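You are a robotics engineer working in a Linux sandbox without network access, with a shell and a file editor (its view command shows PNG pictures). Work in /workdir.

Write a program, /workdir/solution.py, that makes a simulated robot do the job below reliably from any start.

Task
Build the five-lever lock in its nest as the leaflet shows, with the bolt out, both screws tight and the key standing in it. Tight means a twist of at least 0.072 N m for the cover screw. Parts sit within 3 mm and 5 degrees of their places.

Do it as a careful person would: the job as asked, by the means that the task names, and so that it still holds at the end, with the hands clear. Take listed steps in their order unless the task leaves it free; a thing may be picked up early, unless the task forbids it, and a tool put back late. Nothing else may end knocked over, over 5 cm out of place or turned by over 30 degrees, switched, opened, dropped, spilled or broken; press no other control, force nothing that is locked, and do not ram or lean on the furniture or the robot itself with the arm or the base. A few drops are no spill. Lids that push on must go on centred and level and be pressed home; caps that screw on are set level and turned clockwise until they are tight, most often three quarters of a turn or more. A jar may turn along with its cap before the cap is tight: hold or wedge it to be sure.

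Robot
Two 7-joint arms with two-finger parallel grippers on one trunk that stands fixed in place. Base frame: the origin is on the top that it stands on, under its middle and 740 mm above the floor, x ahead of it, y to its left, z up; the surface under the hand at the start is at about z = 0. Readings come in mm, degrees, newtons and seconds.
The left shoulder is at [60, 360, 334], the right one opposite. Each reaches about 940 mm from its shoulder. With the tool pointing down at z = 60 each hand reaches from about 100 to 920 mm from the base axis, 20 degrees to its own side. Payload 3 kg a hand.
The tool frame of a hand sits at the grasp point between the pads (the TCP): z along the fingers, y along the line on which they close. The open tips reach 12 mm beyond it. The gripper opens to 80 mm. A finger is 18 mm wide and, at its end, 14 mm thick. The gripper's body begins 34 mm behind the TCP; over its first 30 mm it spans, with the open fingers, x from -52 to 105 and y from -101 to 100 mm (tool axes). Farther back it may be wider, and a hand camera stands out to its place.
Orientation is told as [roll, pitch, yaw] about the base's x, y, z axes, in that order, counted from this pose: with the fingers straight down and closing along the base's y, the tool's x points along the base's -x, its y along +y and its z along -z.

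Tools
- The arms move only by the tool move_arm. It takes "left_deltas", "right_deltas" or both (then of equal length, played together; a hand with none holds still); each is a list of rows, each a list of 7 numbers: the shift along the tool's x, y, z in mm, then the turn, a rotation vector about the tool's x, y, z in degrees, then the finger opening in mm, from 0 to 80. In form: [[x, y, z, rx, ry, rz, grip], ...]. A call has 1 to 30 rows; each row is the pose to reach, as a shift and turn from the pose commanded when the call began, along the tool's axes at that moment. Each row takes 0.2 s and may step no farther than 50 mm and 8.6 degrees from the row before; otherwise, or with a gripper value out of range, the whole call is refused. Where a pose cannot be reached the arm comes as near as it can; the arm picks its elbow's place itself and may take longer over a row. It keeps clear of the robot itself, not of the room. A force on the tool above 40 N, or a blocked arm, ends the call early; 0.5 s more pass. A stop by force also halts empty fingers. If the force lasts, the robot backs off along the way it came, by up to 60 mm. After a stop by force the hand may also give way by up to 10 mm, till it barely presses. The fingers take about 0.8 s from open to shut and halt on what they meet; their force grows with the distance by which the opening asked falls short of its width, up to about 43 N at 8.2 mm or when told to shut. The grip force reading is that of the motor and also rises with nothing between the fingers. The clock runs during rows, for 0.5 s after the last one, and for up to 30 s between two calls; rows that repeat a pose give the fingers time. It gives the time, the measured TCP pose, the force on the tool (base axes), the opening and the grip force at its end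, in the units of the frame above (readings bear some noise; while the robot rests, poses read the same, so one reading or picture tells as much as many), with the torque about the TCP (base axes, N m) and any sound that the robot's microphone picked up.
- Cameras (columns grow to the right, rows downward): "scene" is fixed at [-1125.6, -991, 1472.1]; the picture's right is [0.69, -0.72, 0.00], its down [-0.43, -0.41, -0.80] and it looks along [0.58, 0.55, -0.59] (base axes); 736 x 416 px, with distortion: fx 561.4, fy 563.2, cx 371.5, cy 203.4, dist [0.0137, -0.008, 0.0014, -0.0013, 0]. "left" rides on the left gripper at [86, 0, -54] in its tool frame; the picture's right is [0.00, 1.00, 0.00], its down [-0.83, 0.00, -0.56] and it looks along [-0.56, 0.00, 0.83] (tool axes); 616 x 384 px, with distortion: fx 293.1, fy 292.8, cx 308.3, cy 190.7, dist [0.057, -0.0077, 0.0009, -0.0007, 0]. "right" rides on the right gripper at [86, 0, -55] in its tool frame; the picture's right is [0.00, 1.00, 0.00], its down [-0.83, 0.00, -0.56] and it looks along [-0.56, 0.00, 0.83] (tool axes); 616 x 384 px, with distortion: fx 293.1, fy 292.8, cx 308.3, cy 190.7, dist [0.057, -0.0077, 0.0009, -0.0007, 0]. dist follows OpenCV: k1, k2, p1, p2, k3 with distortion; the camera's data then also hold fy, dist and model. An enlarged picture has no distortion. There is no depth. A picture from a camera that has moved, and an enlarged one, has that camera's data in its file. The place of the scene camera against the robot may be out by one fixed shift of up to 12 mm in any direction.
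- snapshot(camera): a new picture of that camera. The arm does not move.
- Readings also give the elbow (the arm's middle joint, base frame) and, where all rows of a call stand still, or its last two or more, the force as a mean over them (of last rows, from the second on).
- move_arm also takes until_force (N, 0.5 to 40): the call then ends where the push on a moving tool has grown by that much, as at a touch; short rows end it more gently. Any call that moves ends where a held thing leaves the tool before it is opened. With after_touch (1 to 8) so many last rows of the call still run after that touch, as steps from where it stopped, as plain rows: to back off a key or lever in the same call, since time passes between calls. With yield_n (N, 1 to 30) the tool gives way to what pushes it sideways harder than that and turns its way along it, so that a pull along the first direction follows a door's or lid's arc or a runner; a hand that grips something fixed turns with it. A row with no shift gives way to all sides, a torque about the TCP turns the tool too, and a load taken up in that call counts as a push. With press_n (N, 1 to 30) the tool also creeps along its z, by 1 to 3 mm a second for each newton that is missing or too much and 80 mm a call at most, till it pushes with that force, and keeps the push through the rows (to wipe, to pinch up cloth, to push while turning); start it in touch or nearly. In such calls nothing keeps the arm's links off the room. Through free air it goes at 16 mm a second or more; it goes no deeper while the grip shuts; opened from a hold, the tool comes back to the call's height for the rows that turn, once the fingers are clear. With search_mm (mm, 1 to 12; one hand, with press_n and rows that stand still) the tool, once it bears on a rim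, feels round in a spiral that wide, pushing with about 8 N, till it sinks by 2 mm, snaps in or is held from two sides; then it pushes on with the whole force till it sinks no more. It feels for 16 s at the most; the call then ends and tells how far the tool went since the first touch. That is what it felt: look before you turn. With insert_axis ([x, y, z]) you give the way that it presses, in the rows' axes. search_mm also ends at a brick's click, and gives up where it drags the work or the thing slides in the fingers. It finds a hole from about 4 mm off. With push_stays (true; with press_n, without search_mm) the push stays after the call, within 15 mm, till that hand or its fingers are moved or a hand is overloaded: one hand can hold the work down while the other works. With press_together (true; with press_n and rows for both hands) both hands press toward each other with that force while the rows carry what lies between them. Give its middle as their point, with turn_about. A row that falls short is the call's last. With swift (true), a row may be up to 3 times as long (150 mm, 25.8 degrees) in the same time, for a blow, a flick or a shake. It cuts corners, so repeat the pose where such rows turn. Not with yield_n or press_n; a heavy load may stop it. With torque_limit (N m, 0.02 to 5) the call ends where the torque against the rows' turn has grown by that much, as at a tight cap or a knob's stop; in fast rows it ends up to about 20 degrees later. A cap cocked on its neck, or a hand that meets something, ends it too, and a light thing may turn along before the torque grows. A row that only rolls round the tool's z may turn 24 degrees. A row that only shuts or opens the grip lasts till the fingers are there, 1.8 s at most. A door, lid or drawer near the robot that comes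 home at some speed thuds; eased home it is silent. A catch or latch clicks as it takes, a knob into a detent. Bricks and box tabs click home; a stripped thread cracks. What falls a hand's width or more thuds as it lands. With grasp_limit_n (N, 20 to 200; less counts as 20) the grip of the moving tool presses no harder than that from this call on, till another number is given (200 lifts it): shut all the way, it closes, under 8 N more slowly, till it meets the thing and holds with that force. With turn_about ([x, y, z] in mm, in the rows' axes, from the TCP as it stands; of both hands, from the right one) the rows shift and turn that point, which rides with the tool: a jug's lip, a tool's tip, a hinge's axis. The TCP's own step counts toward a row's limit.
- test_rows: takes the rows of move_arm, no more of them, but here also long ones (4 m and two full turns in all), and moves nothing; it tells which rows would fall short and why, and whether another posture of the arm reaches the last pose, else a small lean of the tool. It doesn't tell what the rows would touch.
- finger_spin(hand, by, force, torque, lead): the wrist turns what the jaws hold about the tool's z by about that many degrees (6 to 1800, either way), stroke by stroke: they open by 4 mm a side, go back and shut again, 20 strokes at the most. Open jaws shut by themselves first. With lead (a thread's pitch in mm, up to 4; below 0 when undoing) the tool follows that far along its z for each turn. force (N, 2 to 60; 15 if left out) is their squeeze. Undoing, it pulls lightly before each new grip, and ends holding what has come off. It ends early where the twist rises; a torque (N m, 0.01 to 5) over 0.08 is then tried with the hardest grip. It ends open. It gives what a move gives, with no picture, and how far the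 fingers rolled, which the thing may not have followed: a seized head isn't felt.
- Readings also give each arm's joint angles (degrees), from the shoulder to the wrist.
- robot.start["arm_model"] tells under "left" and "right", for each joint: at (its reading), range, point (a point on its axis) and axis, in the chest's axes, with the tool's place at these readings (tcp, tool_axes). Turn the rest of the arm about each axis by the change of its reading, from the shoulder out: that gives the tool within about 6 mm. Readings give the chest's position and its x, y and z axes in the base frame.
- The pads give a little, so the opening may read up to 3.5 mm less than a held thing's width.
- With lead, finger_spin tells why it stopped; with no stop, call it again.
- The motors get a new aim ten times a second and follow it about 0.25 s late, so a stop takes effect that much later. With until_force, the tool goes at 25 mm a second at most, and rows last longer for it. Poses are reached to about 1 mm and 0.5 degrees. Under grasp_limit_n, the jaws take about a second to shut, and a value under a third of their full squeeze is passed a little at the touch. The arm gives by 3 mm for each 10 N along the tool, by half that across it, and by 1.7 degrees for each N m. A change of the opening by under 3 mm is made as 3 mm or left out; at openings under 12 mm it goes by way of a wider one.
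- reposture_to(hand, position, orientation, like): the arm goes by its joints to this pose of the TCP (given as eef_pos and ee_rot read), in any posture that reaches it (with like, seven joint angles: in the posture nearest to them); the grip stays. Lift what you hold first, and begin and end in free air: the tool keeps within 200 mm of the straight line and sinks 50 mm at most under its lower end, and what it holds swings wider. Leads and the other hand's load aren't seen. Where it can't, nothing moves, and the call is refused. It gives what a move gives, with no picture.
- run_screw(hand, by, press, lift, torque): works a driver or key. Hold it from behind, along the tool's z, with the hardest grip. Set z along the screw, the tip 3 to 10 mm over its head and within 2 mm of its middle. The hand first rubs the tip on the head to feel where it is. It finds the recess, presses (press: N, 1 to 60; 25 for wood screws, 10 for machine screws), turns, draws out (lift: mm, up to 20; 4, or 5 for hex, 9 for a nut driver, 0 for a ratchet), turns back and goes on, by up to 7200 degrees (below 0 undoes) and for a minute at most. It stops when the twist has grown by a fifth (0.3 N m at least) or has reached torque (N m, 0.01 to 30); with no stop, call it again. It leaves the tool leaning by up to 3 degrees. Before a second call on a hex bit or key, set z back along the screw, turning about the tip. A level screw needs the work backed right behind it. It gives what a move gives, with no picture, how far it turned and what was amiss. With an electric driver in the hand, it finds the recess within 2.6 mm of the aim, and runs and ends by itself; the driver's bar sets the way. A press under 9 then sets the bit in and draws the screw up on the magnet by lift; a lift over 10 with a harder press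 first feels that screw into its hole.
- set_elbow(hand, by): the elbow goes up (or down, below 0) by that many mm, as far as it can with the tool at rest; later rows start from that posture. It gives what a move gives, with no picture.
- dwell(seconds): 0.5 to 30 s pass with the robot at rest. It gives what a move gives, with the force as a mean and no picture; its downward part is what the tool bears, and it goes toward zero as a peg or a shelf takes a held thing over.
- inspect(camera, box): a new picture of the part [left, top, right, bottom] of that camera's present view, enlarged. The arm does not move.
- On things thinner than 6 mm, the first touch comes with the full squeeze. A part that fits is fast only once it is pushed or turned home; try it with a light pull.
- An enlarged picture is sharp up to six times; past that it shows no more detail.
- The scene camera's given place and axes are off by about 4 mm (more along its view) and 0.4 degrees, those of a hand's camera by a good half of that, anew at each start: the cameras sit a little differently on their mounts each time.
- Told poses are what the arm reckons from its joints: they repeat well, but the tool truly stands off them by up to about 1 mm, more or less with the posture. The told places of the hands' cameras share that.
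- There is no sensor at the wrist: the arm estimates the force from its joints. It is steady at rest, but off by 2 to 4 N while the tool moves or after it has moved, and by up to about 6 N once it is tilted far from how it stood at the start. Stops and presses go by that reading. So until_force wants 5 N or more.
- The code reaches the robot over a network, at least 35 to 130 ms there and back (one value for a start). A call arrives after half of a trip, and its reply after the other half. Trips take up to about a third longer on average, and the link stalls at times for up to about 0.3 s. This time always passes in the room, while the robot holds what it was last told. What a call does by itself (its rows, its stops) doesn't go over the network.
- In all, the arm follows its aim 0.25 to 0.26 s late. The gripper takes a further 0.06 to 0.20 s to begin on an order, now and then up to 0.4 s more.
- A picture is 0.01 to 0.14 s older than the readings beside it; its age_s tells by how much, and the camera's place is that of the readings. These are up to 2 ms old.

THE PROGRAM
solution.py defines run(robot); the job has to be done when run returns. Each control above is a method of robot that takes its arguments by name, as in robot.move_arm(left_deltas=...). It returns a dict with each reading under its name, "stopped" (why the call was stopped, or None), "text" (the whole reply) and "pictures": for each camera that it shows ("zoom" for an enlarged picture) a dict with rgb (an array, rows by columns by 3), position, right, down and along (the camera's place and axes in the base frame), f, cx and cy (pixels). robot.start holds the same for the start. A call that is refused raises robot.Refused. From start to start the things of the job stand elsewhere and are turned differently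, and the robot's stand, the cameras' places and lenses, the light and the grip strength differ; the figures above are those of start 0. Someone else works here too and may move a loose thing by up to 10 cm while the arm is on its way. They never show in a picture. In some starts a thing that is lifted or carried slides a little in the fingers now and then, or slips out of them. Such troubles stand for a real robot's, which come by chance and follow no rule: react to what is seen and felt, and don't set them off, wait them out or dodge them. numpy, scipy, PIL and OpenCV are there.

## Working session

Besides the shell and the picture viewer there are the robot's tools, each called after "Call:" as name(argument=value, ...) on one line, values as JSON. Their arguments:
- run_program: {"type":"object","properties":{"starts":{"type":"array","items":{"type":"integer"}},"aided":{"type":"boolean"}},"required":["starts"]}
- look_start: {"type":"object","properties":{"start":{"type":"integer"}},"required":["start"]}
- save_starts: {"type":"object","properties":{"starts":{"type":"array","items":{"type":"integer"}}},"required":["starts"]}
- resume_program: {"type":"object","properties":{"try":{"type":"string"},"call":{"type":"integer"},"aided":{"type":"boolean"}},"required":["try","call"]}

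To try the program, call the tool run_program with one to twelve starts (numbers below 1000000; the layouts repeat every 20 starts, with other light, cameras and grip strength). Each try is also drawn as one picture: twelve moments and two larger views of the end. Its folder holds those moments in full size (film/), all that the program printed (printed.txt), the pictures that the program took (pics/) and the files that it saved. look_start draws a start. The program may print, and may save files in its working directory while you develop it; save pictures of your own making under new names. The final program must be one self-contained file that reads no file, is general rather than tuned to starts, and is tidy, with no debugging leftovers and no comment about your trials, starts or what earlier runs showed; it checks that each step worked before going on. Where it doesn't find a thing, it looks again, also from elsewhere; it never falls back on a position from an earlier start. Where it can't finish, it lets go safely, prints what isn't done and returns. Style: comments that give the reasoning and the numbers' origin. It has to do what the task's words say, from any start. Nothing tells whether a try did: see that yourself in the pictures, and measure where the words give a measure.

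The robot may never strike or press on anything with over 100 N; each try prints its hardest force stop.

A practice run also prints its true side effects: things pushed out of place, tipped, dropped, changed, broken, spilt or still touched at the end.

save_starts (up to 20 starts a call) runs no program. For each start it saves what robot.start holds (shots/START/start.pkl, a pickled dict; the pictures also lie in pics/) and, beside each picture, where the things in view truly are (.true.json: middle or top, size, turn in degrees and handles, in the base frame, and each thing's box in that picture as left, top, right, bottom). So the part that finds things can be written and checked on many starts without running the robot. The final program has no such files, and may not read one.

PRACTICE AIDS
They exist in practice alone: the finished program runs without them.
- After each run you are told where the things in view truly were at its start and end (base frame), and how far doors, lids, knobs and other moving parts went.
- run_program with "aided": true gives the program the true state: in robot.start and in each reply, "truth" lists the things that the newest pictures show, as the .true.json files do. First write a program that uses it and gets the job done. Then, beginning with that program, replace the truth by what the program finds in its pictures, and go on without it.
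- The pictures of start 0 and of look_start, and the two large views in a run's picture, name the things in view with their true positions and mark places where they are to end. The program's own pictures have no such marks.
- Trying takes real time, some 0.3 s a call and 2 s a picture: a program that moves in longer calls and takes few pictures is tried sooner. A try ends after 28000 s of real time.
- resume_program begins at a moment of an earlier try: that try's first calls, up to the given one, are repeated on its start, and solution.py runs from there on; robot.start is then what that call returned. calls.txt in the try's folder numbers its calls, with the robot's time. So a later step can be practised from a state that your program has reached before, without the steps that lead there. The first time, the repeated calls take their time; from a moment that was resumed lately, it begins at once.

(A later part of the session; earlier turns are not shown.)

```bash
cd /workdir; cat src/70_job.py; cat dev/mk.sh dev/l.sh dev/ed.py; ls dev; cat dev/devkit.py 2>/dev/null
```

```text
# ----------------------------------------------------------------------------------------------
# The job
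# ----------------------------------------------------------------------------------------------

Plan = collections.namedtuple('Plan', 'hand hold sign pitch goal')


class Job(Workplace):
    # -- planning a grasp

    def opening_for(self, plan, part, G):
        """The widest opening that leaves the fingers room at G, and that room."""
        options = []
        for more in (14, 9, 5):
            opening = max(plan.hold.width + more, 14)
            # Raised a little, since the tips may stop on what the part lies on.
            room = self.room.clearance(plan.hand.body(raised(G, part.sink + 1.8), opening), part)
            options.append((min(room, 2) + more / 14, opening, room))
        return max(options)[1:]

    def hover(self, part, G):
        """The pose over G at which the fingertips are 20 mm above the part."""
        return raised(G, apply(part.pose, part.shape.points)[:, 2].max() - apply(G, PAD)[:, 2].min() + 20)

    def first_look(self, hand, part, hover, opening):
        """A pose beside the hover, for a second line of sight that the fingers don't block."""
        ahead, aside = np.cross(hover[:3, 1], Z), hover[:3, 1]
        points = apply(part.pose, part.shape.points[::7])

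        def cost(T):
            hidden = jaws_shape(round(opening)).hides(apply(inv(T), points), hand.mount[:3, 3], -0.9).mean()
            return hand.strain(T) + 10 * hidden + max(0, 12 - self.room.clearance(hand.body(T, opening)))

        steps_aside = (45 * ahead, 40 * aside, -40 * aside, -35 * ahead, 20 * ahead + 30 * aside, 20 * ahead - 30 * aside, 30 * Z)
        return min((shift(*(step + (0, 0, 15))) @ hover for step in steps_aside), key=cost)

    def entry(self, part, goal):
        """How far above the goal a carried part arrives: 6 mm over all that stands round it."""
        top = RIM if self.in_lock(goal) else 0
        return max(top + 6 - apply(goal, part.shape.points)[:, 2].min(), part.entry + 3 if self.in_lock(goal) else 0)

    def in_lock(self, goal):
        return np.linalg.norm((goal - self.case.pose)[:2, 3]) < 60

    def plans(self, part, goals):
        """All ways to bring the part to one of the goals in a single grasp, the best first."""
        queue, count = [], itertools.count()
        for (rank, hold), sign, (order, pitch) in itertools.product(enumerate(part.holds), (1, -1), enumerate(part.pitches)):
            if abs((part.pose[:3, :3] @ hold.axis)[2]) > 0.55:
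                continue
            G = grasp(part, hold, sign, pitch)
            for goal, hand in itertools.product(goals, self.hands):
                P = goal @ inv(part.pose) @ G
                if P[2, 2] > -0.5:
                    continue
                cost = 1.5 * rank + 0.3 * order + hand.strain(G) + hand.strain(P) + self.failures[part, hand, rank, sign]
                cost += abs(hand.polar(G)[3] - hand.polar(P)[3]) / 200 + apart(hand.aim, G)[0] / 1000
                if cost < math.inf:
                    heapq.heappush(queue, (cost, next(count), False, Plan(hand, hold, sign, pitch, goal), G, P))
        while queue:  # clearance takes time to work out, so it is added only to the plans that come up
            cost, _, complete, plan, G, P = heapq.heappop(queue)
            if complete:
                log('  plan', part.name, plan.hand.side, 'hold', plan.hold.point, 'pitch', plan.pitch, 'yaw', round(heading(G @ DOWN)), '->', round(heading(P @ DOWN)), 'cost %.1f' % cost, 'room %.1f %.1f' % (self.opening_for(plan, part, G)[1], self.room_at_goal(plan, part, P)))  #DEV
                yield plan, G, P
                continue
            rooms = self.opening_for(plan, part, G)[1], self.room_at_goal(plan, part, P)
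            if min(rooms) > 0.3:
                cost += sum(max(0, 3 - room) for room in rooms)
                heapq.heappush(queue, (cost, next(count), True, plan, G, P))

    def room_at_goal(self, plan, part, P):
        """The room round the hand once it has let go; the pads give by 1 mm in all, and they may just touch."""
        opening = plan.hold.width - 1 + part.slack
        return self.room.clearance(plan.hand.body(raised(P, part.let_go + 0.5), opening, loaded=False), part) + 1

    def plan(self, part, goals):
        """The best plan that the controller agrees with."""
        for plan, G, P in itertools.islice(self.plans(part, goals), 24):
            hand, opening = plan.hand, self.opening_for(plan, part, G)[0]
            hover, arrival = self.hover(part, G), raised(P, self.entry(part, plan.goal))
            carry = hand.arc_way(hover, arrival, 0, 80)
            if self.reaches(hand, [self.first_look(hand, part, hover, opening), hover, G, *carry, P], opening):
                return plan
        return None

    def free_goals(self, part):
        """The part lying in any direction on the nearest clear patch of the bench."""
        ring = np.array([(x, y, 30) for r in (0.5, 1) for x, y in arc(0, 0, r * (part.shape.ball[1] + 25), n=16)])
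        places = [np.array([x, y, 0.0]) for x in range(160, 461, 30) for y in range(-330, 331, 30)]
        place = max(places, key=lambda place: min(self.room.clearance(padded(place + ring * (1, 1, k), 0), part) - 30 * k for k in (0.1, 1))
                    + self.patch_room(part, place + ring) - np.linalg.norm(place - part.middle()) / 30)
        return [frame(place) @ turn(rz=a) @ shift(*-apply(part.rests[0], part.shape.ball[0])[:2]) @ part.rests[0] for a in range(0, 360, 30)]

    def patch_room(self, part, points):
        return min(30, *(shape.distance(apply(inv(T), points * (1, 1, 0.03))).min() for shape, T in self.room.screens(part)))

    # -- moving a part

    def pick(self, part, plan):
        hand, hold = plan.hand, plan.hold

        def aim():
            G = grasp(part, hold, plan.sign, plan.pitch)
            opening, room = self.opening_for(plan, part, G)
            if room < 0 or hand.strain(G) == math.inf:
                raise Trouble('the %s needs another grasp' % part.name)
            return G, opening

        G, opening = aim()
        self.travel(hand, self.first_look(hand, part, self.hover(part, G), opening), opening)
        part.sure = False
        fit = self.closer(hand, part, [part.pose], 14, (3, 3, 1.5, 1.5, 1.5, 5), 180 if part in self.screws else 10)
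        if fit is None or fit.quality < SEEN:
            raise Trouble('the %s is not where it was' % part.name)
        turned = apart(part.pose, part.tidied(fit.pose))[1] > 20
        part.pose = part.tidied(fit.pose)
        if turned:
            part.sure = True
            raise Trouble('the %s lies another way round' % part.name)
        hand.go(self.hover(part, aim()[0]))
        if not self.stereo(hand, part, fit):
            raise Trouble('the %s is not where it was' % part.name)
        G, opening = aim()
        hover = self.hover(part, G)
        hand.move(hover, openings=opening)
        hand.settle(raised(G, min(12, hover[2, 3] - G[2, 3] - 18)), 0.9)
        part.sure = False
        short = hand.lower(G[2, 3], 3)
        if short > part.sink + 2:
            raise Trouble('the fingers met something above the %s' % part.name)
        if hand.reply['stopped']:
            hand.rise(0.3)
        # Shutting centres the part and squares it to the pads.
        held = inv(hand.pose) @ part.pose
        point, axis = apply(held, hold.point), held[:3, :3] @ hold.axis * plan.sign
        square = frame(point * (1, 0, 1), Rotation.align_vectors([Y], [axis])[0].as_matrix()) @ frame(-point)
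        hand.grip(0, grasp_limit_n=part.squeeze)
        show(hand, '  grip short %.1f off %s' % (short, (inv(G) @ hand.pose)[:3, 3]))  #DEV
        if not -3.5 < hand.gap - hold.width < 1.5 or hand.gap < 1:
            raise Trouble('the fingers did not shut on the %s' % part.name)
        hand.part, hand.held, hand.grip_width = part, square @ held, hand.gap
        hand.rise(hover[2, 3] - G[2, 3] - 5, 10)

    def measure(self, hand, hold):
        """See how the part sits in the fingers now."""
        part, shape = hand.part, hand.part.shape
        view = hand.look(apply(hand.pose @ hand.held, shape.points), 6)
        guess, screens = view.tool @ hand.held, self.room.screens(part)
        point = apply(guess, hold.point)
        x, _, z = apply(inv(view.tool), point) - hand.mount[:3, 3]
        about = frame(point, view.tool[:3, :3]) @ turn(ry=math.degrees(math.atan2(x, z)))  # z along the line of sight
        # One picture tells distance poorly, so that is kept from before the grasp unless the part has slid.
        fit = refine([view], shape, guess, (1, 0.5, 0.1, 1.5, 3, 1.5), screens=screens, about=about)
        guesses = [about @ shift(z=dz) @ turn(ry=a) @ inv(about) @ guess for dz in (0, -4, 4) for a in (0, -4, 4, -8, 8, -14, 14, -22, 22)]
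        peaks = scan(view, shape, guesses, 8, max(part.cell / 3, 1 / view.scale(point)), 4, plane=about)
        slid = best(refine([view], shape, T, (2, 0.5, 3, 2, 5, 2), screens=screens, about=about) for _, T in peaks)
        if slid.quality > fit.quality + 0.06:
            fit = slid
        keep(view, part.name + ' held', fit, screens, 'change %s slid q %.2f %s' % (to_six(inv(about) @ fit.pose @ inv(guess) @ about), slid.quality, to_six(inv(about) @ slid.pose @ inv(guess) @ about)))  #DEV
        if fit.quality < 0.4:
            raise Trouble('the %s is not seen in the fingers' % part.name)
        hand.held = inv(view.tool) @ fit.pose

    def refit_case(self, hand):
        """The arm's error differs between postures by up to 1 mm, so the case is measured in the one at hand."""
        view = hand.look(apply(self.case.pose, CASE.points), 4)
        screens = self.room.screens(self.case, self.nest, hand.part)
        if hand.part:
            screens.append((hand.part.shape, view.tool @ hand.held))
        guesses = [T for _, T in scan(view, CASE, [self.case.pose], 5, 0.7, 2)] + [self.case.pose]
        fit = best(refine([view], CASE, T, (1, 1, 0.6, 0.2, 0.2, 0.5), (1.2, 0.8, 0.5, 0.35, 0.3), screens) for T in guesses)
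        keep(view, 'case', fit, screens, 'change %s' % to_six(inv(self.case.pose) @ fit.pose))  #DEV
        change = fit.pose @ inv(self.case.pose) if fit.quality > 0.4 else np.eye(4)
        for thing in (self.case, self.nest, *self.done):
            thing.pose = change @ thing.pose
        return change, view

    def put(self, part, plan):
        hand, goal = plan.hand, plan.goal
        self.travel(hand, raised(goal @ inv(hand.held), self.entry(part, goal)))
        in_lock = self.in_lock(goal)
        for attempt in range(3):
            self.measure(hand, plan.hold)
            if in_lock:
                goal = self.refit_case(hand)[0] @ goal
            goal = part.nearest_goal(goal, hand.pose @ hand.held)
            P = goal @ inv(hand.held)
            arrival = raised(P, self.entry(part, goal))
            if self.room_at_goal(plan, part, P) < -1.5:
                raise Trouble('the %s has slid too far in the fingers' % part.name)
            hand.go(arrival, 10)
            hand.settle(raised(P, part.entry if in_lock else 4), 0.45)
            if not in_lock:
                hand.lower(P[2, 3] - 1)
                break
            if self.seat(hand, raised(P, part.let_go), 0 if part.let_go else 1) or attempt == 2:
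                break
            hand.go(raised(hand.aim, arrival[2, 3] - hand.aim[2, 3]), 5)
        self.release(hand, apply(hand.pose @ hand.held, part.shape.points)[:, 2].max() - apply(hand.pose, PAD)[:, 2].min() + 25)

    def seat(self, hand, P, beyond):
        """Bring the tool down to P, feeling for the way if the load catches; tell whether it got there."""
        for feel in (False, False, True, True):
            if feel:
                hand.feel_in()
            else:
                hand.lower(P[2, 3] - beyond)
            miss = P[:3, 3] - hand.pose[:3, 3]
            log('  seat', 'felt' if feel else 'lowered', 'off', -miss, hand.reply['stopped'] and hand.reply['stopped'][:70])  #DEV
            if miss[2] > -1.3:
                if np.hypot(*miss[:2]) > 2:  # feeling round has dragged it along
                    hand.move(shift(*miss[:2], 0.5) @ hand.aim, 2, until_force=8)
                return True
        return False

    def release(self, hand, rise):
        part, hand.part = hand.part, None
        part.pose, part.sure = hand.pose @ hand.held, False
        hand.grip(max(hand.gap + part.slack, 14))
        hand.rise(rise, 10)

    def confirm(self, hand, part):
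        """Look whether the part that was just let go lies in its place."""
        view = self.refit_case(hand)[1] if part.shape.ball[1] > 30 else None
        if view is None:
            self.refit_case(hand)
            view = hand.look(apply(part.pose, part.shape.points), 8)
        screens, goal = self.room.screens(part), part.resting(self.case.pose)
        fit = best(refine([view], part.shape, T, (1, 1, 1, 1.5, 1.5, 2), screens=screens) for T in (goal, raised(goal, 2.5), part.pose))
        keep(view, part.name + ' placed', fit, screens, 'off %s' % to_six(inv(goal) @ fit.pose))  #DEV
        if fit.quality < SEEN or not part.matches(view, fit.pose):
            return False
        part.pose = fit.pose
        return part.is_home(self.case.pose)

    def shift_aside(self, part):
        plan = self.plan(part, self.free_goals(part))
        if plan is None:
            raise Trouble('no hand can grasp the %s' % part.name)
        self.carry(part, plan)
        part.sure = True

    def carry(self, part, plan):
        rank = next(i for i, hold in enumerate(part.holds) if hold is plan.hold)
        self.failures[part, plan.hand, rank, plan.sign] += 0.7  # so that a repeated try varies the grasp
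        self.pick(part, plan)
        self.put(part, plan)

    def recover(self):
        """Get the hands empty and clear after a mishap."""
        for hand in self.hands:
            try:
                if hand.part:
                    part = hand.part
                    self.travel(hand, raised(part.pose @ inv(hand.held), 35))
                    hand.lower((part.pose @ inv(hand.held))[2, 3] - 3, 4)
            except Trouble as trouble:
                print(trouble)
            if hand.part:
                self.release(hand, 40)
            elif hand.pose[2, 3] < 110:
                if hand.opening < hand.gap + 2:
                    hand.grip(max(hand.gap + 6, 14))
                hand.move(raised(hand.aim, 45), 10)

    def build_in(self, part):
        for attempt in range(8):
            try:
                if not part.sure:
                    self.locate(part)
                    if part.is_home(self.case.pose):
                        return
                burden = self.lying_on(part)
                if burden:
                    self.locate(burden)
                    self.shift_aside(burden)
                plan = self.plan(part, part.goals(self.case.pose))
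                if plan is None:
                    self.shift_aside(part)
                    continue
                self.carry(part, plan)
                if self.confirm(plan.hand, part):
                    return
                print('the %s does not look seated' % part.name)
            except Trouble as trouble:
                print(trouble)
                self.recover()
                if part.pose is None:
                    break
        raise Trouble('the %s could not be put in' % part.name)

    def lying_on(self, part):
        """A screw that lies on this part, if there is one."""
        for screw in self.screws:
            if screw is not part and screw.pose is not None and screw not in self.done:
                below = apply(inv(part.pose), [np.r_[screw.middle()[:2], part.pose[2, 3] + 1]])
                if part.shape.distance(below)[0] < 1:
                    return screw
        return None

    # -- the screws

    def head_view(self, hand, screw):
        """Fit the head of a standing screw; return its height above the cover and the picture."""
        hole = self.case.pose @ screw.hole
        view = hand.look([apply(hole, (0, 0, 4))], 12)
        screens = self.room.screens(*self.screws)
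        fit = best(refine([view], HEAD, raised(hole, z), (0.3, 0.3, 1.5, 1, 1, 0.1), (0.8, 0.5, 0.35, 0.3), screens) for z in np.arange(0, 7.1, 1.0))
        keep(view, 'head', fit, screens, 'off %s' % to_six(inv(hole) @ fit.pose))  #DEV
        if fit.quality < SEEN:
            screw.sure = False
            raise Trouble('%s is not seen in its hole' % screw.name)
        screw.pose = fit.pose
        return (inv(hole) @ fit.pose)[2, 3], view

    def tighten(self, screw):
        """Turn a standing screw home with the fingers."""
        hole = self.case.pose @ screw.hole
        options = []
        for hand, yaw, swing in itertools.product(self.hands, range(-180, 180, 15), (167, 119, 71)):
            poses = [tool_pose(apply(hole, (0, 0, 13.4)), yaw=yaw - a) for a in np.linspace(0, swing, 6)]
            twists = [hand.polar(T)[3] for T in poses]
            if np.ptp(twists) < 180:
                cost = max(map(hand.strain, poses)) + (167 - swing) / 40 + abs(np.mean(twists) + 45) / 200 + apart(hand.aim, poses[0])[0] / 500
                options.append((cost, hand, poses, swing))
        for cost, hand, poses, swing in sorted(options, key=lambda option: option[0]):
            if (cost < math.inf and all(self.room.clearance(hand.body(raised(T, 6), 18), screw) > 5 for T in poses)
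                    and self.reaches(hand, [raised(poses[0], 35), *poses], 18)):
                break
        else:
            raise Trouble('no hand can turn %s' % screw.name)
        yaw = heading(poses[0] @ DOWN)
        log('  tighten', hand.side, 'yaw', yaw, 'swing', swing, 'cost', cost)  #DEV
        above = raised(poses[0], 35)
        self.travel(hand, above, 18)
        hand.settle(above, 1)
        self.refit_case(hand)
        height, view = self.head_view(hand, screw)
        stalls = 0
        while stalls < 4:
            # M5 has a pitch of 0.8 mm.  Once the screw is tight, the pads just slip on its head.
            self.strokes(hand, screw, yaw, swing, math.ceil(np.clip(height / 0.8 * 360 + 150, 1, 1400) / swing), 3.5)
            hand.settle(above, 1)
            before, (height, view) = height, self.head_view(hand, screw)
            if height < 1.2:
                self.strokes(hand, screw, yaw, 45, 1, 0)
                hand.settle(above, 1)
                first = self.recess(view, screw)
                height, view = self.head_view(hand, screw)
                likeness = cv2.matchTemplate(self.recess(view, screw), first[12:-12, 12:-12], cv2.TM_CCOEFF_NORMED).max()
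                log('  likeness %.2f' % likeness)  #DEV
                keep_image('recess', np.hstack([first, self.recess(view, screw)]))  #DEV
                if likeness > 0.9:
                    return
            stalls += height > before - 0.5
        raise Trouble('%s does not go in' % screw.name)

    def strokes(self, hand, screw, yaw, swing, count, grip):
        """Shut on the head, turn clockwise, open and turn back, so many times."""
        hole = self.case.pose @ screw.hole
        start = tool_pose(np.r_[apply(screw.pose, (0, 0, 1.5))[:2], hole[2, 3] + 13.6], yaw=yaw)
        hand.settle(raised(start, 8), 1)
        hand.settle(start, 0.5)
        start, n = hand.aim, math.ceil(swing / 23.9)
        turned = [start @ turn(rz=swing * i / n) @ shift(z=0.4 * i / n) for i in range(n + 1)]
        back, limit = [], 200 if grip else 28
        for _ in range(count):
            done = hand.play([*back, start, *turned[1:]], [16] * len(back) + [grip] * len(turned), grasp_limit_n=limit)
            show(hand, '  stroke')  #DEV
            if not done or not 5.5 < hand.gap < 10.5:
                raise Trouble('the fingers lost the head of %s' % screw.name)
            back = [*turned[::-1], start]
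        hand.play(back, 16)

    @staticmethod
    def recess(view, screw):
        """The top of the head as seen from straight above, 10 px a mm."""
        x, y = np.mgrid[-4.2:4.21:0.1, -4.2:4.21:0.1]
        return view.colours(view.project(apply(screw.pose, (0, 0, 4.2)) + np.dstack([x, y, 0 * x]))).mean(2)

    # -- all of it

    def run(self):
        self.done, self.failures = [], collections.Counter()
        self.survey()
        for part in self.parts:
            log('=====', part.name, 't', self.left.robot_time())  #DEV
            checkpoint(self, part.name)  #DEV
            self.build_in(part)
            if part in self.screws:
                self.tighten(part)
            self.done.append(part)
            print('the %s is in' % part.name)


def run(robot):
    job = Job(robot)
    try:
        job.run()
    except Trouble as trouble:
        print(trouble)
        job.recover()
        print('not done:', ', '.join(part.name for part in job.parts if part not in job.done))
    for hand in job.hands:
        job.park(hand)
#!/bin/bash
# dev build: sources with their #DEV lines, and the helpers
cd /workdir; cat src/[1-7]*.py dev/devkit.py "$@" > solution.py; python3 -m py_compile solution.py
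#!/bin/bash
# l.sh run from to [width]
awk -v a=${2:-0} -v b=${3:-1e9} '$1>=a && $1<=b' /workdir/runs/$1/log.txt | grep -v -E "settle|cpu " | sed -e 's/  */ /g; s/\[ /[/g' -e 's/stopped in row \([0-9]*\) ([a-z]* hand): the force on the tool changed.*/TOUCH row \1/; s/; another posture of the arm reaches the last pose//; s/ (1 is at the shoulder)//; s/[a-z]* hand would fall short://' | cut -c1-${4:-190}
def edit(p,*pairs):
    s=open('/workdir/src/'+p).read()
    for a,b in pairs:
        assert s.count(a)==1,(p,a,s.count(a))
        s=s.replace(a,b)
    open('/workdir/src/'+p,'w').write(s)
def cut(p,a,b,new):
    """replace from a up to (not including) b"""
    s=open('/workdir/src/'+p).read()
    assert s.count(a)==1,(p,a,s.count(a))
    i=s.index(a); j=s.index(b,i+1) if b else len(s)
    open('/workdir/src/'+p,'w').write(s[:i]+new+s[j:])
ba.py
ba2.py
ba3.py
ba_case.py
base.py
case_g.pkl
devkit.py
e1.py
e10.py
e11.py
e12.py
e13.py
e2.py
e3.py
e4.py
e5.py
e6.py
e7.py
e8.py
e9.py
ed.py
fake.py
fitp.py
hand_over.py
heads.py
l.sh
lib.py
mk.sh
mont.py
rect.py
src_v0
state
t1.py
t2.py
t3.py
t4.py
t5.py
t6.py
vis.py
xlib.py

# ---- development helpers (never part of the final program)
import pickle, os, time
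np.set_printoptions(precision=2, suppress=True, linewidth=200)
_n, _clock = [0], [0]
_print = print
def log(*a):
    with open('log.txt', 'a') as f: _print('%6.1f' % _clock[0], *a, file=f)
def print(*a):
    log('>>', *a)
    if not str(a[0]).endswith(' is in'): _print(*a)
def overlay(view, items, S=1):
    im = cv2.resize(view.rgb[..., ::-1], None, fx=S, fy=S, interpolation=cv2.INTER_CUBIC)
    for it in items:
        shape, T = it[:2]; col = it[2] if len(it) > 2 else (0, 255, 0)
        k = view.visible(shape, T, it[3] if len(it) > 3 else ())
        for u, v in view.project(apply(T, shape.points[k])):
            cv2.circle(im, (int(round(((u + .5) * S - .5) * 16)), int(round(((v + .5) * S - .5) * 16))), 9, col, -1, cv2.LINE_AA, 4)
    return im
def _name(name):
    _n[0] += 1
    return '%03d_%s' % (_n[0], name.replace(' ', '_'))
def _shape_names():
    return {id(v): k for k, v in [*globals().items(), *LEVERS.items()] if isinstance(v, Shape)}
def keep_all(view, name, items, screens=()):
    name = _name(name); names = _shape_names()
    cv2.imwrite(name + '.jpg', overlay(view, items), [1, 90])
    pickle.dump(dict(pic=dict(png=cv2.imencode('.png', view.rgb)[1], f=view.focal, cx=view.centre[0], cy=view.centre[1]), eye=view.eye, tool=view.tool, gap=view.gap,
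                     poses=[(names.get(id(it[0])), it[1]) for it in items], screens=[(names.get(id(s)), T) for s, T in screens]), open(name + '.pkl', 'wb'))
    return name
def keep(view, name, fit, screens, note=''):
    name = keep_all(view, name, [(fit.shape, fit.pose, (0, 255, 0), screens)] if fit else [], screens)
    log('  ', name, *(['q %.2f' % fit.quality, to_six(fit.pose)] if fit else ['NONE']), note)
def keep_image(name, im): cv2.imwrite(_name(name) + '.png', np.clip(im, 0, 255).astype(np.uint8))
def extra(r):
    return [l[:160] for l in r['text'].split('\n') if not l.startswith(('left_', 'right_', 'chest', 'time_s', 'left joints', 'right joints', 'hardest press', 'stops so far'))]
def show(h, tag):
    log(tag, h.side, h.pose[:3, 3].round(1), 'miss', h.pose[:3, 3] - h.aim[:3, 3], 'F', h.reply[h.side + '_wrist_force'], 'gap', h.gap, h.reply[h.side + '_grasp_force'], 'q', np.round(h.joints).astype(int), extra(h.reply))
def checkpoint(job, name):
    log('cpu %.0f' % time.process_time())
```

```bash
cd /workdir; dev/l.sh 040_start0 100 200 | head -70; echo ------; dev/l.sh 040_start1 80 160 | head -60; ls runs/040_start0 | head -80
```

```text
 100.5 -> right [299.5 -680.7 429.5] miss [-0.5 -0.7 -0.5] F [-1.9, 1.2, -0.7] gap 80.0 0.1 q [-32 -31 -17 133 -9 76 5] ['right hand out of reach, approached as far as the arm can: row 1']
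 100.5 elbow right [-32. -31. -17. 133. -9. 76. 5.] [-32.0, -331.9, 646.0]
 103.5 -> right [299.5 -680.7 429.5] miss [-0.5 -0.7 -0.5] F [-2.0, 1.1, -0.6] gap 80.0 0.1 q [-32 -31 -17 133 -9 76 5] ['right hand out of reach, approached as far as the arm can: row 1']
 116.1 elbow right [50. 41. 27. 107. -44. 40. -77.] [200.0, -135.2, 525.2]
 117.2 -> right [235.3 249.9 64. ] miss [-0.99 -0.68 -0.13] F [-0.6, 0.7, -1.8] gap 38.4 0.0 q [58 38 18 108 -35 37 -82] ['right hand out of reach, approached as far as the arm can: row 1']
 117.2 018_red_lever q 0.96 [280.21 293.74 10.22 0.2 -0.8 1.83] score 0.57
 118.5 019_red_lever_stereo q 0.96 [280.28 293.77 10.12 0.06 -0.51 2.01] flat
 124.6 grip short 0.1 off [-0.14 0.2 -0.01] right [232.9 291.9 21.7] miss [-0.79 -0.9 -0.4 ] F [-0.6, 1.1, 0.9] gap 23.0 43.2 q [62 49 16 96 -36 39 -81] []
 126.3 elbow right [61. 47. 17. 96. -36. 40. -81.] [176.1, -99.1, 493.2]
 127.5 -> right [232.7 293. 41.3] miss [-0.99 0.2 0.34] F [-0.6, 1.3, -0.3] gap 22.9 43.0 q [70 45 6 97 -24 37 -88] ['right hand out of reach, approached as far as the arm can: row 1']
 133.7 020_red_lever_held q 0.96 [264.79 63.48 37.48 0.81 -0.17 -88.7 ] change [0.26 -2.39 0.23 0.4 -0.43 -0.34] slid q 0.96 [0.26 -2.39 0.23 0.4 -0.43 -0.34]
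 133.7 021_case q 0.44 [253.76 99.77 0.51 0.29 -0.1 -90.21] change [-1.58 1.86 -0.05 0.22 0.1 -0.1 ]
 142.4 ! right [262.8 113.9 32.4] miss [0.08 0.77 1.43] F [2.2, 4.9, -0.7] gap 22.9 42.8 q [74 30 -6 126 -1 33 -22] ["TOUCH row 10
 142.4 seat lowered off [0.63 0.87 0.86] TOUCH row 10
 145.3 022_case q 0.55 [254.48 99.95 0.72 0.44 -0.24 -90.11] change [-0.19 0.72 0.21 0.19 0.01 0.1 ]
 145.3 023_red_lever_placed q 0.75 [267.47 65.67 12.45 0.92 0.18 -87.37] off [0.26 1.14 -2.3 0.04 0.59 1.24]
 145.3 >> the red lever does not look seated
 150.1 elbow right [70. 13. -17. 119. 26. 66. 39.] [134.0, -228.0, 623.2]
 151.0 -> right [324.4 90.7 211.3] miss [-0.53 -0.64 -0.53] F [0.4, 0.2, -0.3] gap 80.0 0.0 q [70 13 -17 119 26 66 39] ['right hand out of reach, approached as far as the arm can: row 1']
 151.0 025_red_lever q 0.97 [267.32 60.76 11.04 1.84 -2.04 -86.87] score 0.62
 153.8 026_red_lever_stereo q 0.95 [267.34 60.71 10.27 0.11 -0.02 -86.84] flat
 153.8 >> no hand can grasp the red lever
 153.8 >> no hand can grasp the red lever
 153.8 >> no hand can grasp the red lever
 153.8 >> no hand can grasp the red lever
 153.8 >> no hand can grasp the red lever
 153.8 >> no hand can grasp the red lever
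 153.8 >> no hand can grasp the red lever
 153.8 >> the red lever could not be put in
 153.8 >> not done: red lever, green lever, white lever, blue lever, black lever, curtain, cover, screw 1, screw 2, key
 188.5 ! right [533.5 -398.2 339.1] miss [-2.63 -1.55 0.59] F [0.3, 1.9, -0.2] gap 80.0 0.1 q [42 -10 -46 124 -3 73 27] []
 192.1 elbow right [7. -46. -45. 131. -30. 85. 26.] [-116.0, -441.2, 596.8]
 194.2 -> right [299.8 -678.6 429.9] miss [-0.2 1.4 -0.1] F [0.2, 2.6, 1.9] gap 80.0 0.0 q [-51 -29 -2 133 -1 76 -2] ['right hand out of reach, approached as far as the arm can: row 1']
------
 85.7 seat lowered off [0.09 -0.3 0.19] None
 88.3 013_case q 0.91 [302.96 97.95 0.29 -0.14 -0.02 -90.28] change [0.26 0.09 0.03 0.07 0.17 -0.01]
 88.3 014_bolt_placed q 0.87 [314.98 112.69 10.99 0.13 0.11 -90.22] off [0.12 -0.07 -0.25 0.09 0.26 0.06]
 88.3 >> the bolt is in
 88.3 ===== red lever t 88.3
 88.3 plan red lever right hold (-47, 0, 1) pitch 20 yaw -178 -> 91 cost 2.6 room 7.3 0.9
 97.3 elbow right [50. 48. 24. 93. -54. 46. -76.] [217.9, -118.9, 486.9]
 98.3 -> right [325.4 287.7 64.2] miss [0.51 1.09 0.58] F [-0.3, 0.1, -0.7] gap 37.8 0.0 q [55 47 18 93 -49 43 -78] ['right hand out of reach, approached as far as the arm can: row 1']
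 98.3 015_red_lever q 0.96 [331.59 291.91 12.99 0.12 -0.38 1.96] score 0.75
 99.5 016_red_lever_stereo q 0.95 [331.27 292.06 12.41 0.02 0.06 2.09] flat
 105.3 grip short 0.3 off [0.28 -0.5 -0.26] right [285.7 290.9 25.8] miss [0.61 1.07 0.81] F [0.3, -1.1, 0.1] gap 22.7 33.1 q [59 50 16 93 -51 41 -72] []
 106.2 elbow right [58. 48. 17. 94. -50. 42. -73.] [190.1, -102.1, 486.9]
 107.3 -> right [285.5 290.7 43.9] miss [0.41 0.87 0.54] F [0.2, -0.6, -0.9] gap 22.7 33.0 q [66 47 9 95 -42 39 -77] ['right hand out of reach, approached as far as the arm can: row 1']
 113.7 017_red_lever_held q 0.90 [313.88 63.4 39.42 -1.24 -0.26 -88.26] change [1.52 0.03 -1.65 -0.72 0.73 0.07] slid q 0.90 [1.52 0.03 -1.65 -0.72 0.73 0.07]
 113.7 018_case q 0.82 [301.91 98.71 0.13 -0.04 -0.02 -90.3 ] change [-0.76 -1.06 -0.16 0.07 0.06 -0.02]
 119.1 seat lowered off [0.56 -0.29 0.34] None
 121.4 019_case q 0.84 [302.2 98.33 0.25 -0.05 -0.12 -90.09] change [0.38 0.3 0.12 0.06 -0.07 0.21]
 121.4 020_red_lever_placed q 0.82 [313.96 64.35 15.86 -0.29 -1.21 -88.03] off [-0.02 -0.17 1.54 0.53 -0.86 0.55]
 121.4 >> the red lever does not look seated
 126.1 022_red_lever q 0.95 [315.36 63.97 15.18 -1.5 -1.7 -87.65] score 0.57
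 128.6 023_red_lever_stereo q 0.71 [315.49 63.7 11.01 -0. 0.06 -87.41] flat
 128.6 >> no hand can grasp the red lever
 128.6 >> no hand can grasp the red lever
 128.6 >> no hand can grasp the red lever
 128.6 >> no hand can grasp the red lever
 128.6 >> no hand can grasp the red lever
 128.6 >> no hand can grasp the red lever
 128.6 >> no hand can grasp the red lever
 128.6 >> the red lever could not be put in
 128.6 >> not done: red lever, green lever, white lever, blue lever, black lever, curtain, cover, screw 1, screw 2, key
001_case.jpg
001_case.pkl
002_key.jpg
002_key.pkl
003_key.jpg
003_key.pkl
004_screw_1.jpg
004_screw_1.pkl
005_screw_2.jpg
005_screw_2.pkl
006_panorama.jpg
006_panorama.pkl
007_panorama.jpg
007_panorama.pkl
008_bolt.jpg
008_bolt.pkl
009_round_bolt.jpg
009_round_bolt.pkl
010_bolt.jpg
010_bolt.pkl
011_bolt_stereo.jpg
011_bolt_stereo.pkl
012_bolt.jpg
012_bolt.pkl
013_bolt_stereo.jpg
013_bolt_stereo.pkl
014_bolt_held.jpg
014_bolt_held.pkl
015_case.jpg
015_case.pkl
016_case.jpg
016_case.pkl
017_bolt_placed.jpg
017_bolt_placed.pkl
018_red_lever.jpg
018_red_lever.pkl
019_red_lever_stereo.jpg
019_red_lever_stereo.pkl
020_red_lever_held.jpg
020_red_lever_held.pkl
021_case.jpg
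021_case.pkl
022_case.jpg
022_case.pkl
023_red_lever_placed.jpg
023_red_lever_placed.pkl
024_round_red_lever.jpg
024_round_red_lever.pkl
025_red_lever.jpg
025_red_lever.pkl
026_red_lever_stereo.jpg
026_red_lever_stereo.pkl
calls.txt
film
film.png
log.txt
pics
printed.txt
solution.py
```

```bash
cd /workdir; python3 dev/mont.py /tmp/m.png 2 runs/040_start0/021_case.jpg runs/040_start0/023_red_lever_placed.jpg runs/040_start0/025_red_lever.jpg runs/040_start1/020_red_lever_placed.jpg runs/040_start1/022_red_lever.jpg runs/040_start1/023_red_lever_stereo.jpg; cat dev/lib.py; cat dev/mont.py; cat runs/040_start1/printed.txt | tail -30
```

```text
import sys,glob,pickle,os,time,json
for f in sorted(glob.glob('/workdir/src/[1-7]*.py')): exec(compile(open(f).read(),f,'exec'))
_clock=[0]
def log(*a): print(*a)
def keep(*a): pass
def keep_all(*a): pass
def show(*a): pass
import types
SHAPES={k:v for k,v in [*globals().items(),*LEVERS.items()] if isinstance(v,Shape)}
def loadp(f): return pickle.load(open(f,'rb'))
def overlay(view, items, S=2):
    im=cv2.resize(view.rgb[...,::-1],None,fx=S,fy=S,interpolation=cv2.INTER_CUBIC)
    for it in items:
        shape,T=it[:2]; col=it[2] if len(it)>2 else (0,255,0)
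        k=view.visible(shape,T, it[3] if len(it)>3 else ())
        for u,v in view.project(apply(T,shape.points[k])):
            cv2.circle(im,(int(round(((u+.5)*S-.5)*16)),int(round(((v+.5)*S-.5)*16))),14,col,-1,cv2.LINE_AA,4)
    return im
def stack(ims, cols, out):
    h=max(i.shape[0] for i in ims); w=max(i.shape[1] for i in ims); rows=(len(ims)+cols-1)//cols
    W=np.zeros((rows*h,cols*w,3),np.uint8)
    for k,i in enumerate(ims): W[k//cols*h:k//cols*h+i.shape[0],k%cols*w:k%cols*w+i.shape[1]]=i
    cv2.imwrite(out,W)
np.set_printoptions(precision=2,suppress=True,linewidth=160)

def loadv(f):
    d=loadp(f); p=d['pic']
    if 'png' in p: p['rgb']=cv2.imdecode(p['png'],1)
    v=View(p,d['eye'],types.SimpleNamespace(gap=d['gap']),d['tool']); v.poses=d['poses']; v.scr=[(SHAPES[n],T) for n,T in d.get('screens',[]) if n]
    return v
def truth_of(s):
    out={}
    for f in sorted(glob.glob(f'/workdir/shots/{s%20}/pics/*.true.json')):
        tr=json.load(open(f)); tr=tr if isinstance(tr,list) else tr.get('things',tr)
        for t in tr: out[(t['name'],tuple(t['centre']))]=t
    return list(out.values())

def pano(tiles, full):
    """offline stand-in for Hand.panorama"""
    f=2*full.focal; c=(full.centre+.5)*2-.5; size=full.size*2
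    rgb=cv2.resize(full.rgb,tuple(size),interpolation=cv2.INTER_CUBIC)
    for t in tiles:
        k=f/t.focal; M=np.array([[k,0,c[0]-k*t.centre[0]],[0,k,c[1]-k*t.centre[1]]])
        cv2.warpAffine(t.rgb,M,tuple(size),rgb,cv2.INTER_LINEAR,cv2.BORDER_TRANSPARENT)
    v=View(dict(rgb=rgb,f=f,cx=c[0],cy=c[1]),full.eye,full.hand,full.tool)
    return v
def survey_of(s):
    fs=sorted(glob.glob(f'/workdir/runs/037_start{s}/0*.pkl')); V=[loadv(f) for f in fs]
    return V[0],V[1],pano(V[3:7],V[2]),pano(V[8:12],V[7])
import sys, cv2, numpy as np
# usage: mont.py out cols [rot] files...
out, cols = sys.argv[1], int(sys.argv[2]); fs = sys.argv[3:]
rot = fs[0] == 'rot'
if rot: fs = fs[1:]
ims = [cv2.imread(f) for f in fs]
h = max(i.shape[0] for i in ims); w = max(i.shape[1] for i in ims)
rows = (len(ims) + cols - 1) // cols
W = np.zeros((rows * h, cols * w, 3), np.uint8)
for k, (i, f) in enumerate(zip(ims, fs)):
    if rot: i = np.ascontiguousarray(i[::-1, ::-1])
    cv2.putText(i, f.split('/')[-1][:-4], (4, 14), 0, 0.5, (0, 255, 255), 1)
    W[k // cols * h:k // cols * h + i.shape[0], k % cols * w:k % cols * w + i.shape[1]] = i
cv2.imwrite(out, W)
the red lever does not look seated
no hand can grasp the red lever
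no hand can grasp the red lever
no hand can grasp the red lever
no hand can grasp the red lever
no hand can grasp the red lever
no hand can grasp the red lever
no hand can grasp the red lever
the red lever could not be put in
not done: red lever, green lever, white lever, blue lever, black lever, curtain, cover, screw 1, screw 2, key
```

View /tmp/m.png

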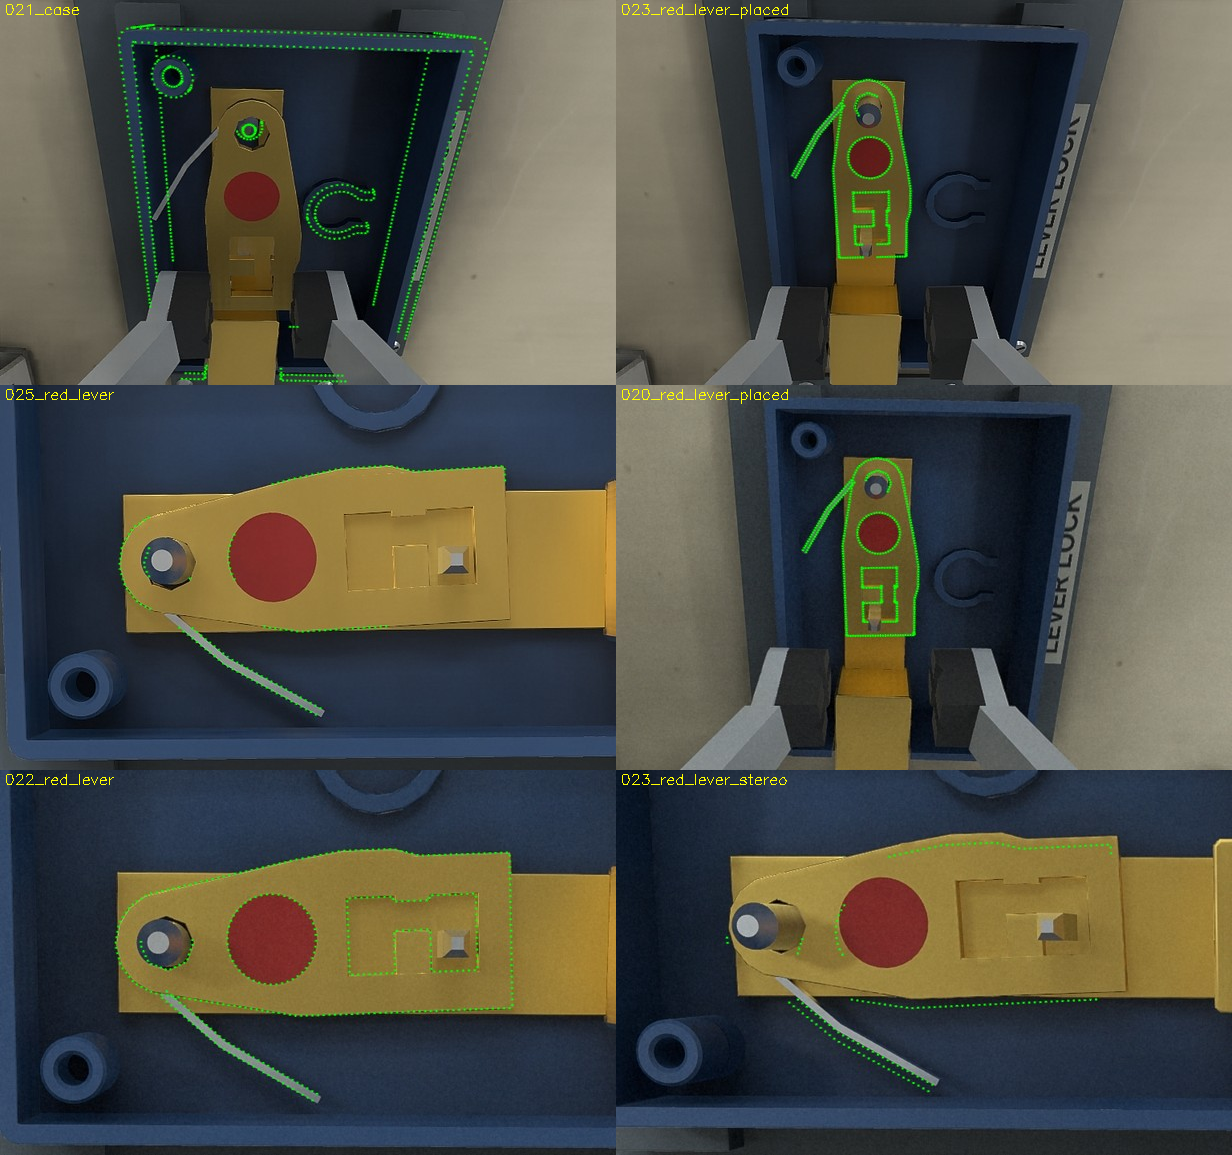

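```bash
cd /workdir; grep -h calibrate runs/03[89]*/log.txt runs/040*/log.txt | cut -c1-100; for s in 0 1 2 5; do echo == $s; grep -h -E "held q" runs/040_start$s/log.txt | sed -e 's/  */ /g' | cut -c1-150; done; dev/l.sh 040_start5 100 190 | grep -v -E "elbow|->|no hand"; ls runs/040_start0/pics | head -30
```

```text
   7.7 calibrate left [-1.55 -0.33 -1.1   0.08  0.12 -0.06] q 0.99
   9.6 calibrate right [ 1.5  -0.66  0.13 -0.14 -0.01  0.18] q 0.99
   8.8 calibrate left [-1.56 -0.33 -1.08  0.11  0.16 -0.03] q 0.99
  10.6 calibrate right [ 1.5  -0.66  0.13 -0.14 -0.01  0.18] q 1.00
   8.8 calibrate left [-1.88 -0.27 -0.75 -0.27  0.07  0.13] q 1.00
  10.9 calibrate right [ 0.57 -1.88 -0.91 -0.11  0.04  0.09] q 1.00
   8.6 calibrate left [-0.14  0.23 -1.51  0.02 -0.03 -0.03] q 0.98
  11.4 calibrate right [ 1.81  1.61  0.88 -0.   -0.07  0.02] q 0.63
   9.1 calibrate left [-1.62 -4.7  -1.46  0.11  0.   -0.01] q 0.60
  11.4 calibrate left [-1.89 -4.52 -1.44  0.21 -0.03 -0.13] q 0.50
  15.6 calibrate right [ 1.44 -0.62 -0.92 -0.06  0.11  0.09] q 0.97
   6.9 calibrate left [-0.49 -1.66  0.26 -0.04  0.12  0.01] q 0.73
   8.7 calibrate right [ 1.43  0.94 -0.65  0.07  0.2  -0.06] q 0.99
   8.4 calibrate left [-1.3   0.93 -0.47  0.07  0.1  -0.02] q 1.00
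  10.4 calibrate right [ 0.6   2.23 -0.96 -0.03  0.02 -0.  ] q 0.58
  12.5 calibrate right [ 0.56  2.22 -0.77 -0.01 -0.02  0.01] q 0.63
== 0
 84.1 014_bolt_held q 0.88 [264.12 113.77 38.05 0.36 -0.94 -90.27] change [ 0.07 0.27 0.02 0.36 -0.66 -0.11] slid q 0.90 [-0.21 0.05 0.54 0.49 -0.04 0
 133.7 020_red_lever_held q 0.96 [264.79 63.48 37.48 0.81 -0.17 -88.7 ] change [ 0.26 -2.39 0.23 0.4 -0.43 -0.34] slid q 0.96 [ 0.26 -2.39 0.23 0.4 -0
== 1
 49.9 009_bolt_held q 0.87 [318.22 108.52 38.1 0.52 -0.39 -89.87] change [-0.22 0.35 0.08 -0.19 -0.43 0.05] slid q 0.86 [-0.22 0.35 0.55 0.09 -0.52 0.
 78.4 011_bolt_held q 0.87 [315.19 110.18 38.75 -0.12 0.07 -90.77] change [ 0.01 0.01 0.02 -0.01 0.14 -0.02] slid q 0.86 [ 0.01 0.01 0.07 0.03 0.13 -0
 113.7 017_red_lever_held q 0.90 [313.88 63.4 39.42 -1.24 -0.26 -88.26] change [ 1.52 0.03 -1.65 -0.72 0.73 0.07] slid q 0.90 [ 1.52 0.03 -1.65 -0.72 
== 2
 44.1 010_bolt_held q 0.91 [316.31 64.51 38.65 0.26 -0.47 -90.17] change [-0.65 0.31 0.01 0.31 -0.34 0.1 ] slid q 0.91 [-0.65 0.29 0.07 0.34 -0.36 0.1
 86.0 016_red_lever_held q 0.90 [314.31 12.79 38.34 -1.51 -0.25 -87.18] change [ 1.33 -0.09 -0.13 -0.73 1.04 -0.76] slid q 0.90 [ 1.29 -0.02 -0.62 -0.
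 144.3 027_green_lever_held q 0.94 [315.69 13.88 38.63 -0.31 0.07 -89.04] change [-0.5 0.85 0. 0.85 -0.01 0.29] slid q 0.96 [-0.52 0.98 -0.34 0.75 0.2
 173.2 033_white_lever_held q 0.94 [318.37 13.65 38.28 -0.1 -0.12 -88.15] change [-0.59 1.08 0.24 -0.13 0.15 -0.17] slid q 0.94 [-0.59 1.08 0.24 -0.13
 199.4 039_blue_lever_held q 0.93 [316.43 13.26 38.22 -0.2 -0.29 -90.05] change [-0.74 1.12 0.57 0.66 0.06 1.35] slid q 0.93 [-0.74 1.12 0.57 0.66 0.0
 225.2 045_black_lever_held q 0.88 [316.04 13.2 37.71 0.15 0.67 -90.17] change [-0.68 1.09 0.01 0.83 0.74 1.3 ] slid q 0.89 [-0.69 1.14 1.08 0.83 -0.2
 267.7 055_curtain_held q 0.95 [159.52 89.86 5.82 -0.96 0.69 149.96] change [-0.26 0.98 0.03 0.4 -0.73 -0.22] slid q 0.96 [-0.24 0.98 0.94 0.66 -0.4 -
 297.8 058_curtain_held q 0.94 [285.15 48.15 37.79 0.45 -0.45 -89.81] change [-0.19 1.13 0.01 -0.23 -0.51 -0.43] slid q 0.95 [-0.22 1.15 0.58 -0.3 0.1
 332.2 064_cover_held q 0.83 [303.75 49.25 38.94 0.4 -0.07 -89.14] change [-0.1 1.16 0.06 -0.38 0.14 -0.45] slid q 0.83 [-0.09 1.17 0.07 -0.38 0.14 -0
 427.9 075_screw_1_held q 0.84 [ 343.37 -116.16 9.54 -41.03 69.76 50.69] change [-0.38 1.09 0.93 -0.17 -0.31 -0.71] slid q 0.84 [-0.38 1.09 0.93 -0.17
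 453.4 078_screw_1_held q 0.84 [ 342.76 -116.48 9.59 -40.85 70.2 50.38] change [-1.25 1.18 0.67 -0.12 -0.88 -0.51] slid q 0.84 [-1.25 1.18 0.67 -0.12 
 483.2 081_screw_1_held q 0.82 [334.9 1.99 49.49 -0.58 0.09 60.03] change [ 0.51 1.07 0. -0.2 0.04 -0.02] slid q 0.87 [ 0.61 1.18 2.96 -0.15 6.57 0.05
 525.9 083_screw_1_held q 0.90 [336.48 4.8 48.22 0.12 -1.21 60.08] change [-0.02 0.12 -0. -0.15 1.62 0.04] slid q 0.83 [ 0.02 0.06 2.41 -0.33 5.81 0.0
 568.2 085_screw_1_held q 0.94 [337.9 2.42 48.55 -0.2 -0.79 61.15] change [-0.06 0.05 -0. -0.12 0.81 0.02] slid q 0.86 [ 0. -0.05 3.67 -0.06 5.82 -0. 
== 5
 69.5 014_bolt_held q 0.87 [314.39 13.23 39.98 -0.03 -0.01 -90.22] change [-0.99 -0.35 0.03 -0.05 -0.02 0.02] slid q 0.86 [-1.01 -0.14 0.81 -0.36 -0.2
 102.9 020_red_lever_held q 0.98 [318.88 -35.8 37.84 -0.27 0.32 -88.01] change [-0.35 0.03 0.02 0.4 0.49 -0.56] slid q 0.98 [-0.36 0.05 1.17 0.25 -0.2
 102.9 020_red_lever_held q 0.98 [318.88 -35.8 37.84 -0.27 0.32 -88.01] change [-0.35 0.03 0.02 0.4 0.49 -0.56] slid q 0.98 [-0.36 0.05 1.17 0.25 -0.24 -0.42]
 102.9 021_case q 0.83 [303.77 -1.76 1. -0.05 -0.07 -90.12] change [-1.12 -1.06 -0.01 -0.09 0.03 -0.03]
 110.0 seat lowered off [-0.36 -0.19 0.72] None
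 112.5 022_case q 0.82 [303.59 -1.82 1.06 -0.09 -0.01 -90.15] change [0.06 -0.18 0.06 -0.06 0.01 -0.03]
 112.5 023_red_lever_placed q 0.35 [315.39 -35.76 15.13 0.53 -0.84 -89.58] off [-0.08 -0.12 0.04 0.92 -0.14 -0.93]
 112.5 >> the red lever does not look seated
 117.3 025_red_lever q 0.92 [314.28 -36.58 14.15 2.84 0.43 -94.32] score 0.61
 120.0 026_red_lever_stereo q 0.90 [314.32 -36.53 14.47 -0.02 -0.23 -94.38] flat
 120.0 >> the red lever could not be put in
 120.0 >> not done: red lever, green lever, white lever, blue lever, black lever, curtain, cover, screw 1, screw 2, key
000_left.json
000_left.png
000_right.json
000_right.png
000_scene.json
000_scene.png
004_zoom.json
004_zoom.png
007_zoom.json
007_zoom.png
009_zoom.json
009_zoom.png
010_zoom.json
010_zoom.png
012_zoom.json
012_zoom.png
013_zoom.json
013_zoom.png
014_zoom.json
014_zoom.png
015_zoom.json
015_zoom.png
017_zoom.json
017_zoom.png
018_zoom.json
018_zoom.png
019_zoom.json
019_zoom.png
020_zoom.json
020_zoom.png
```

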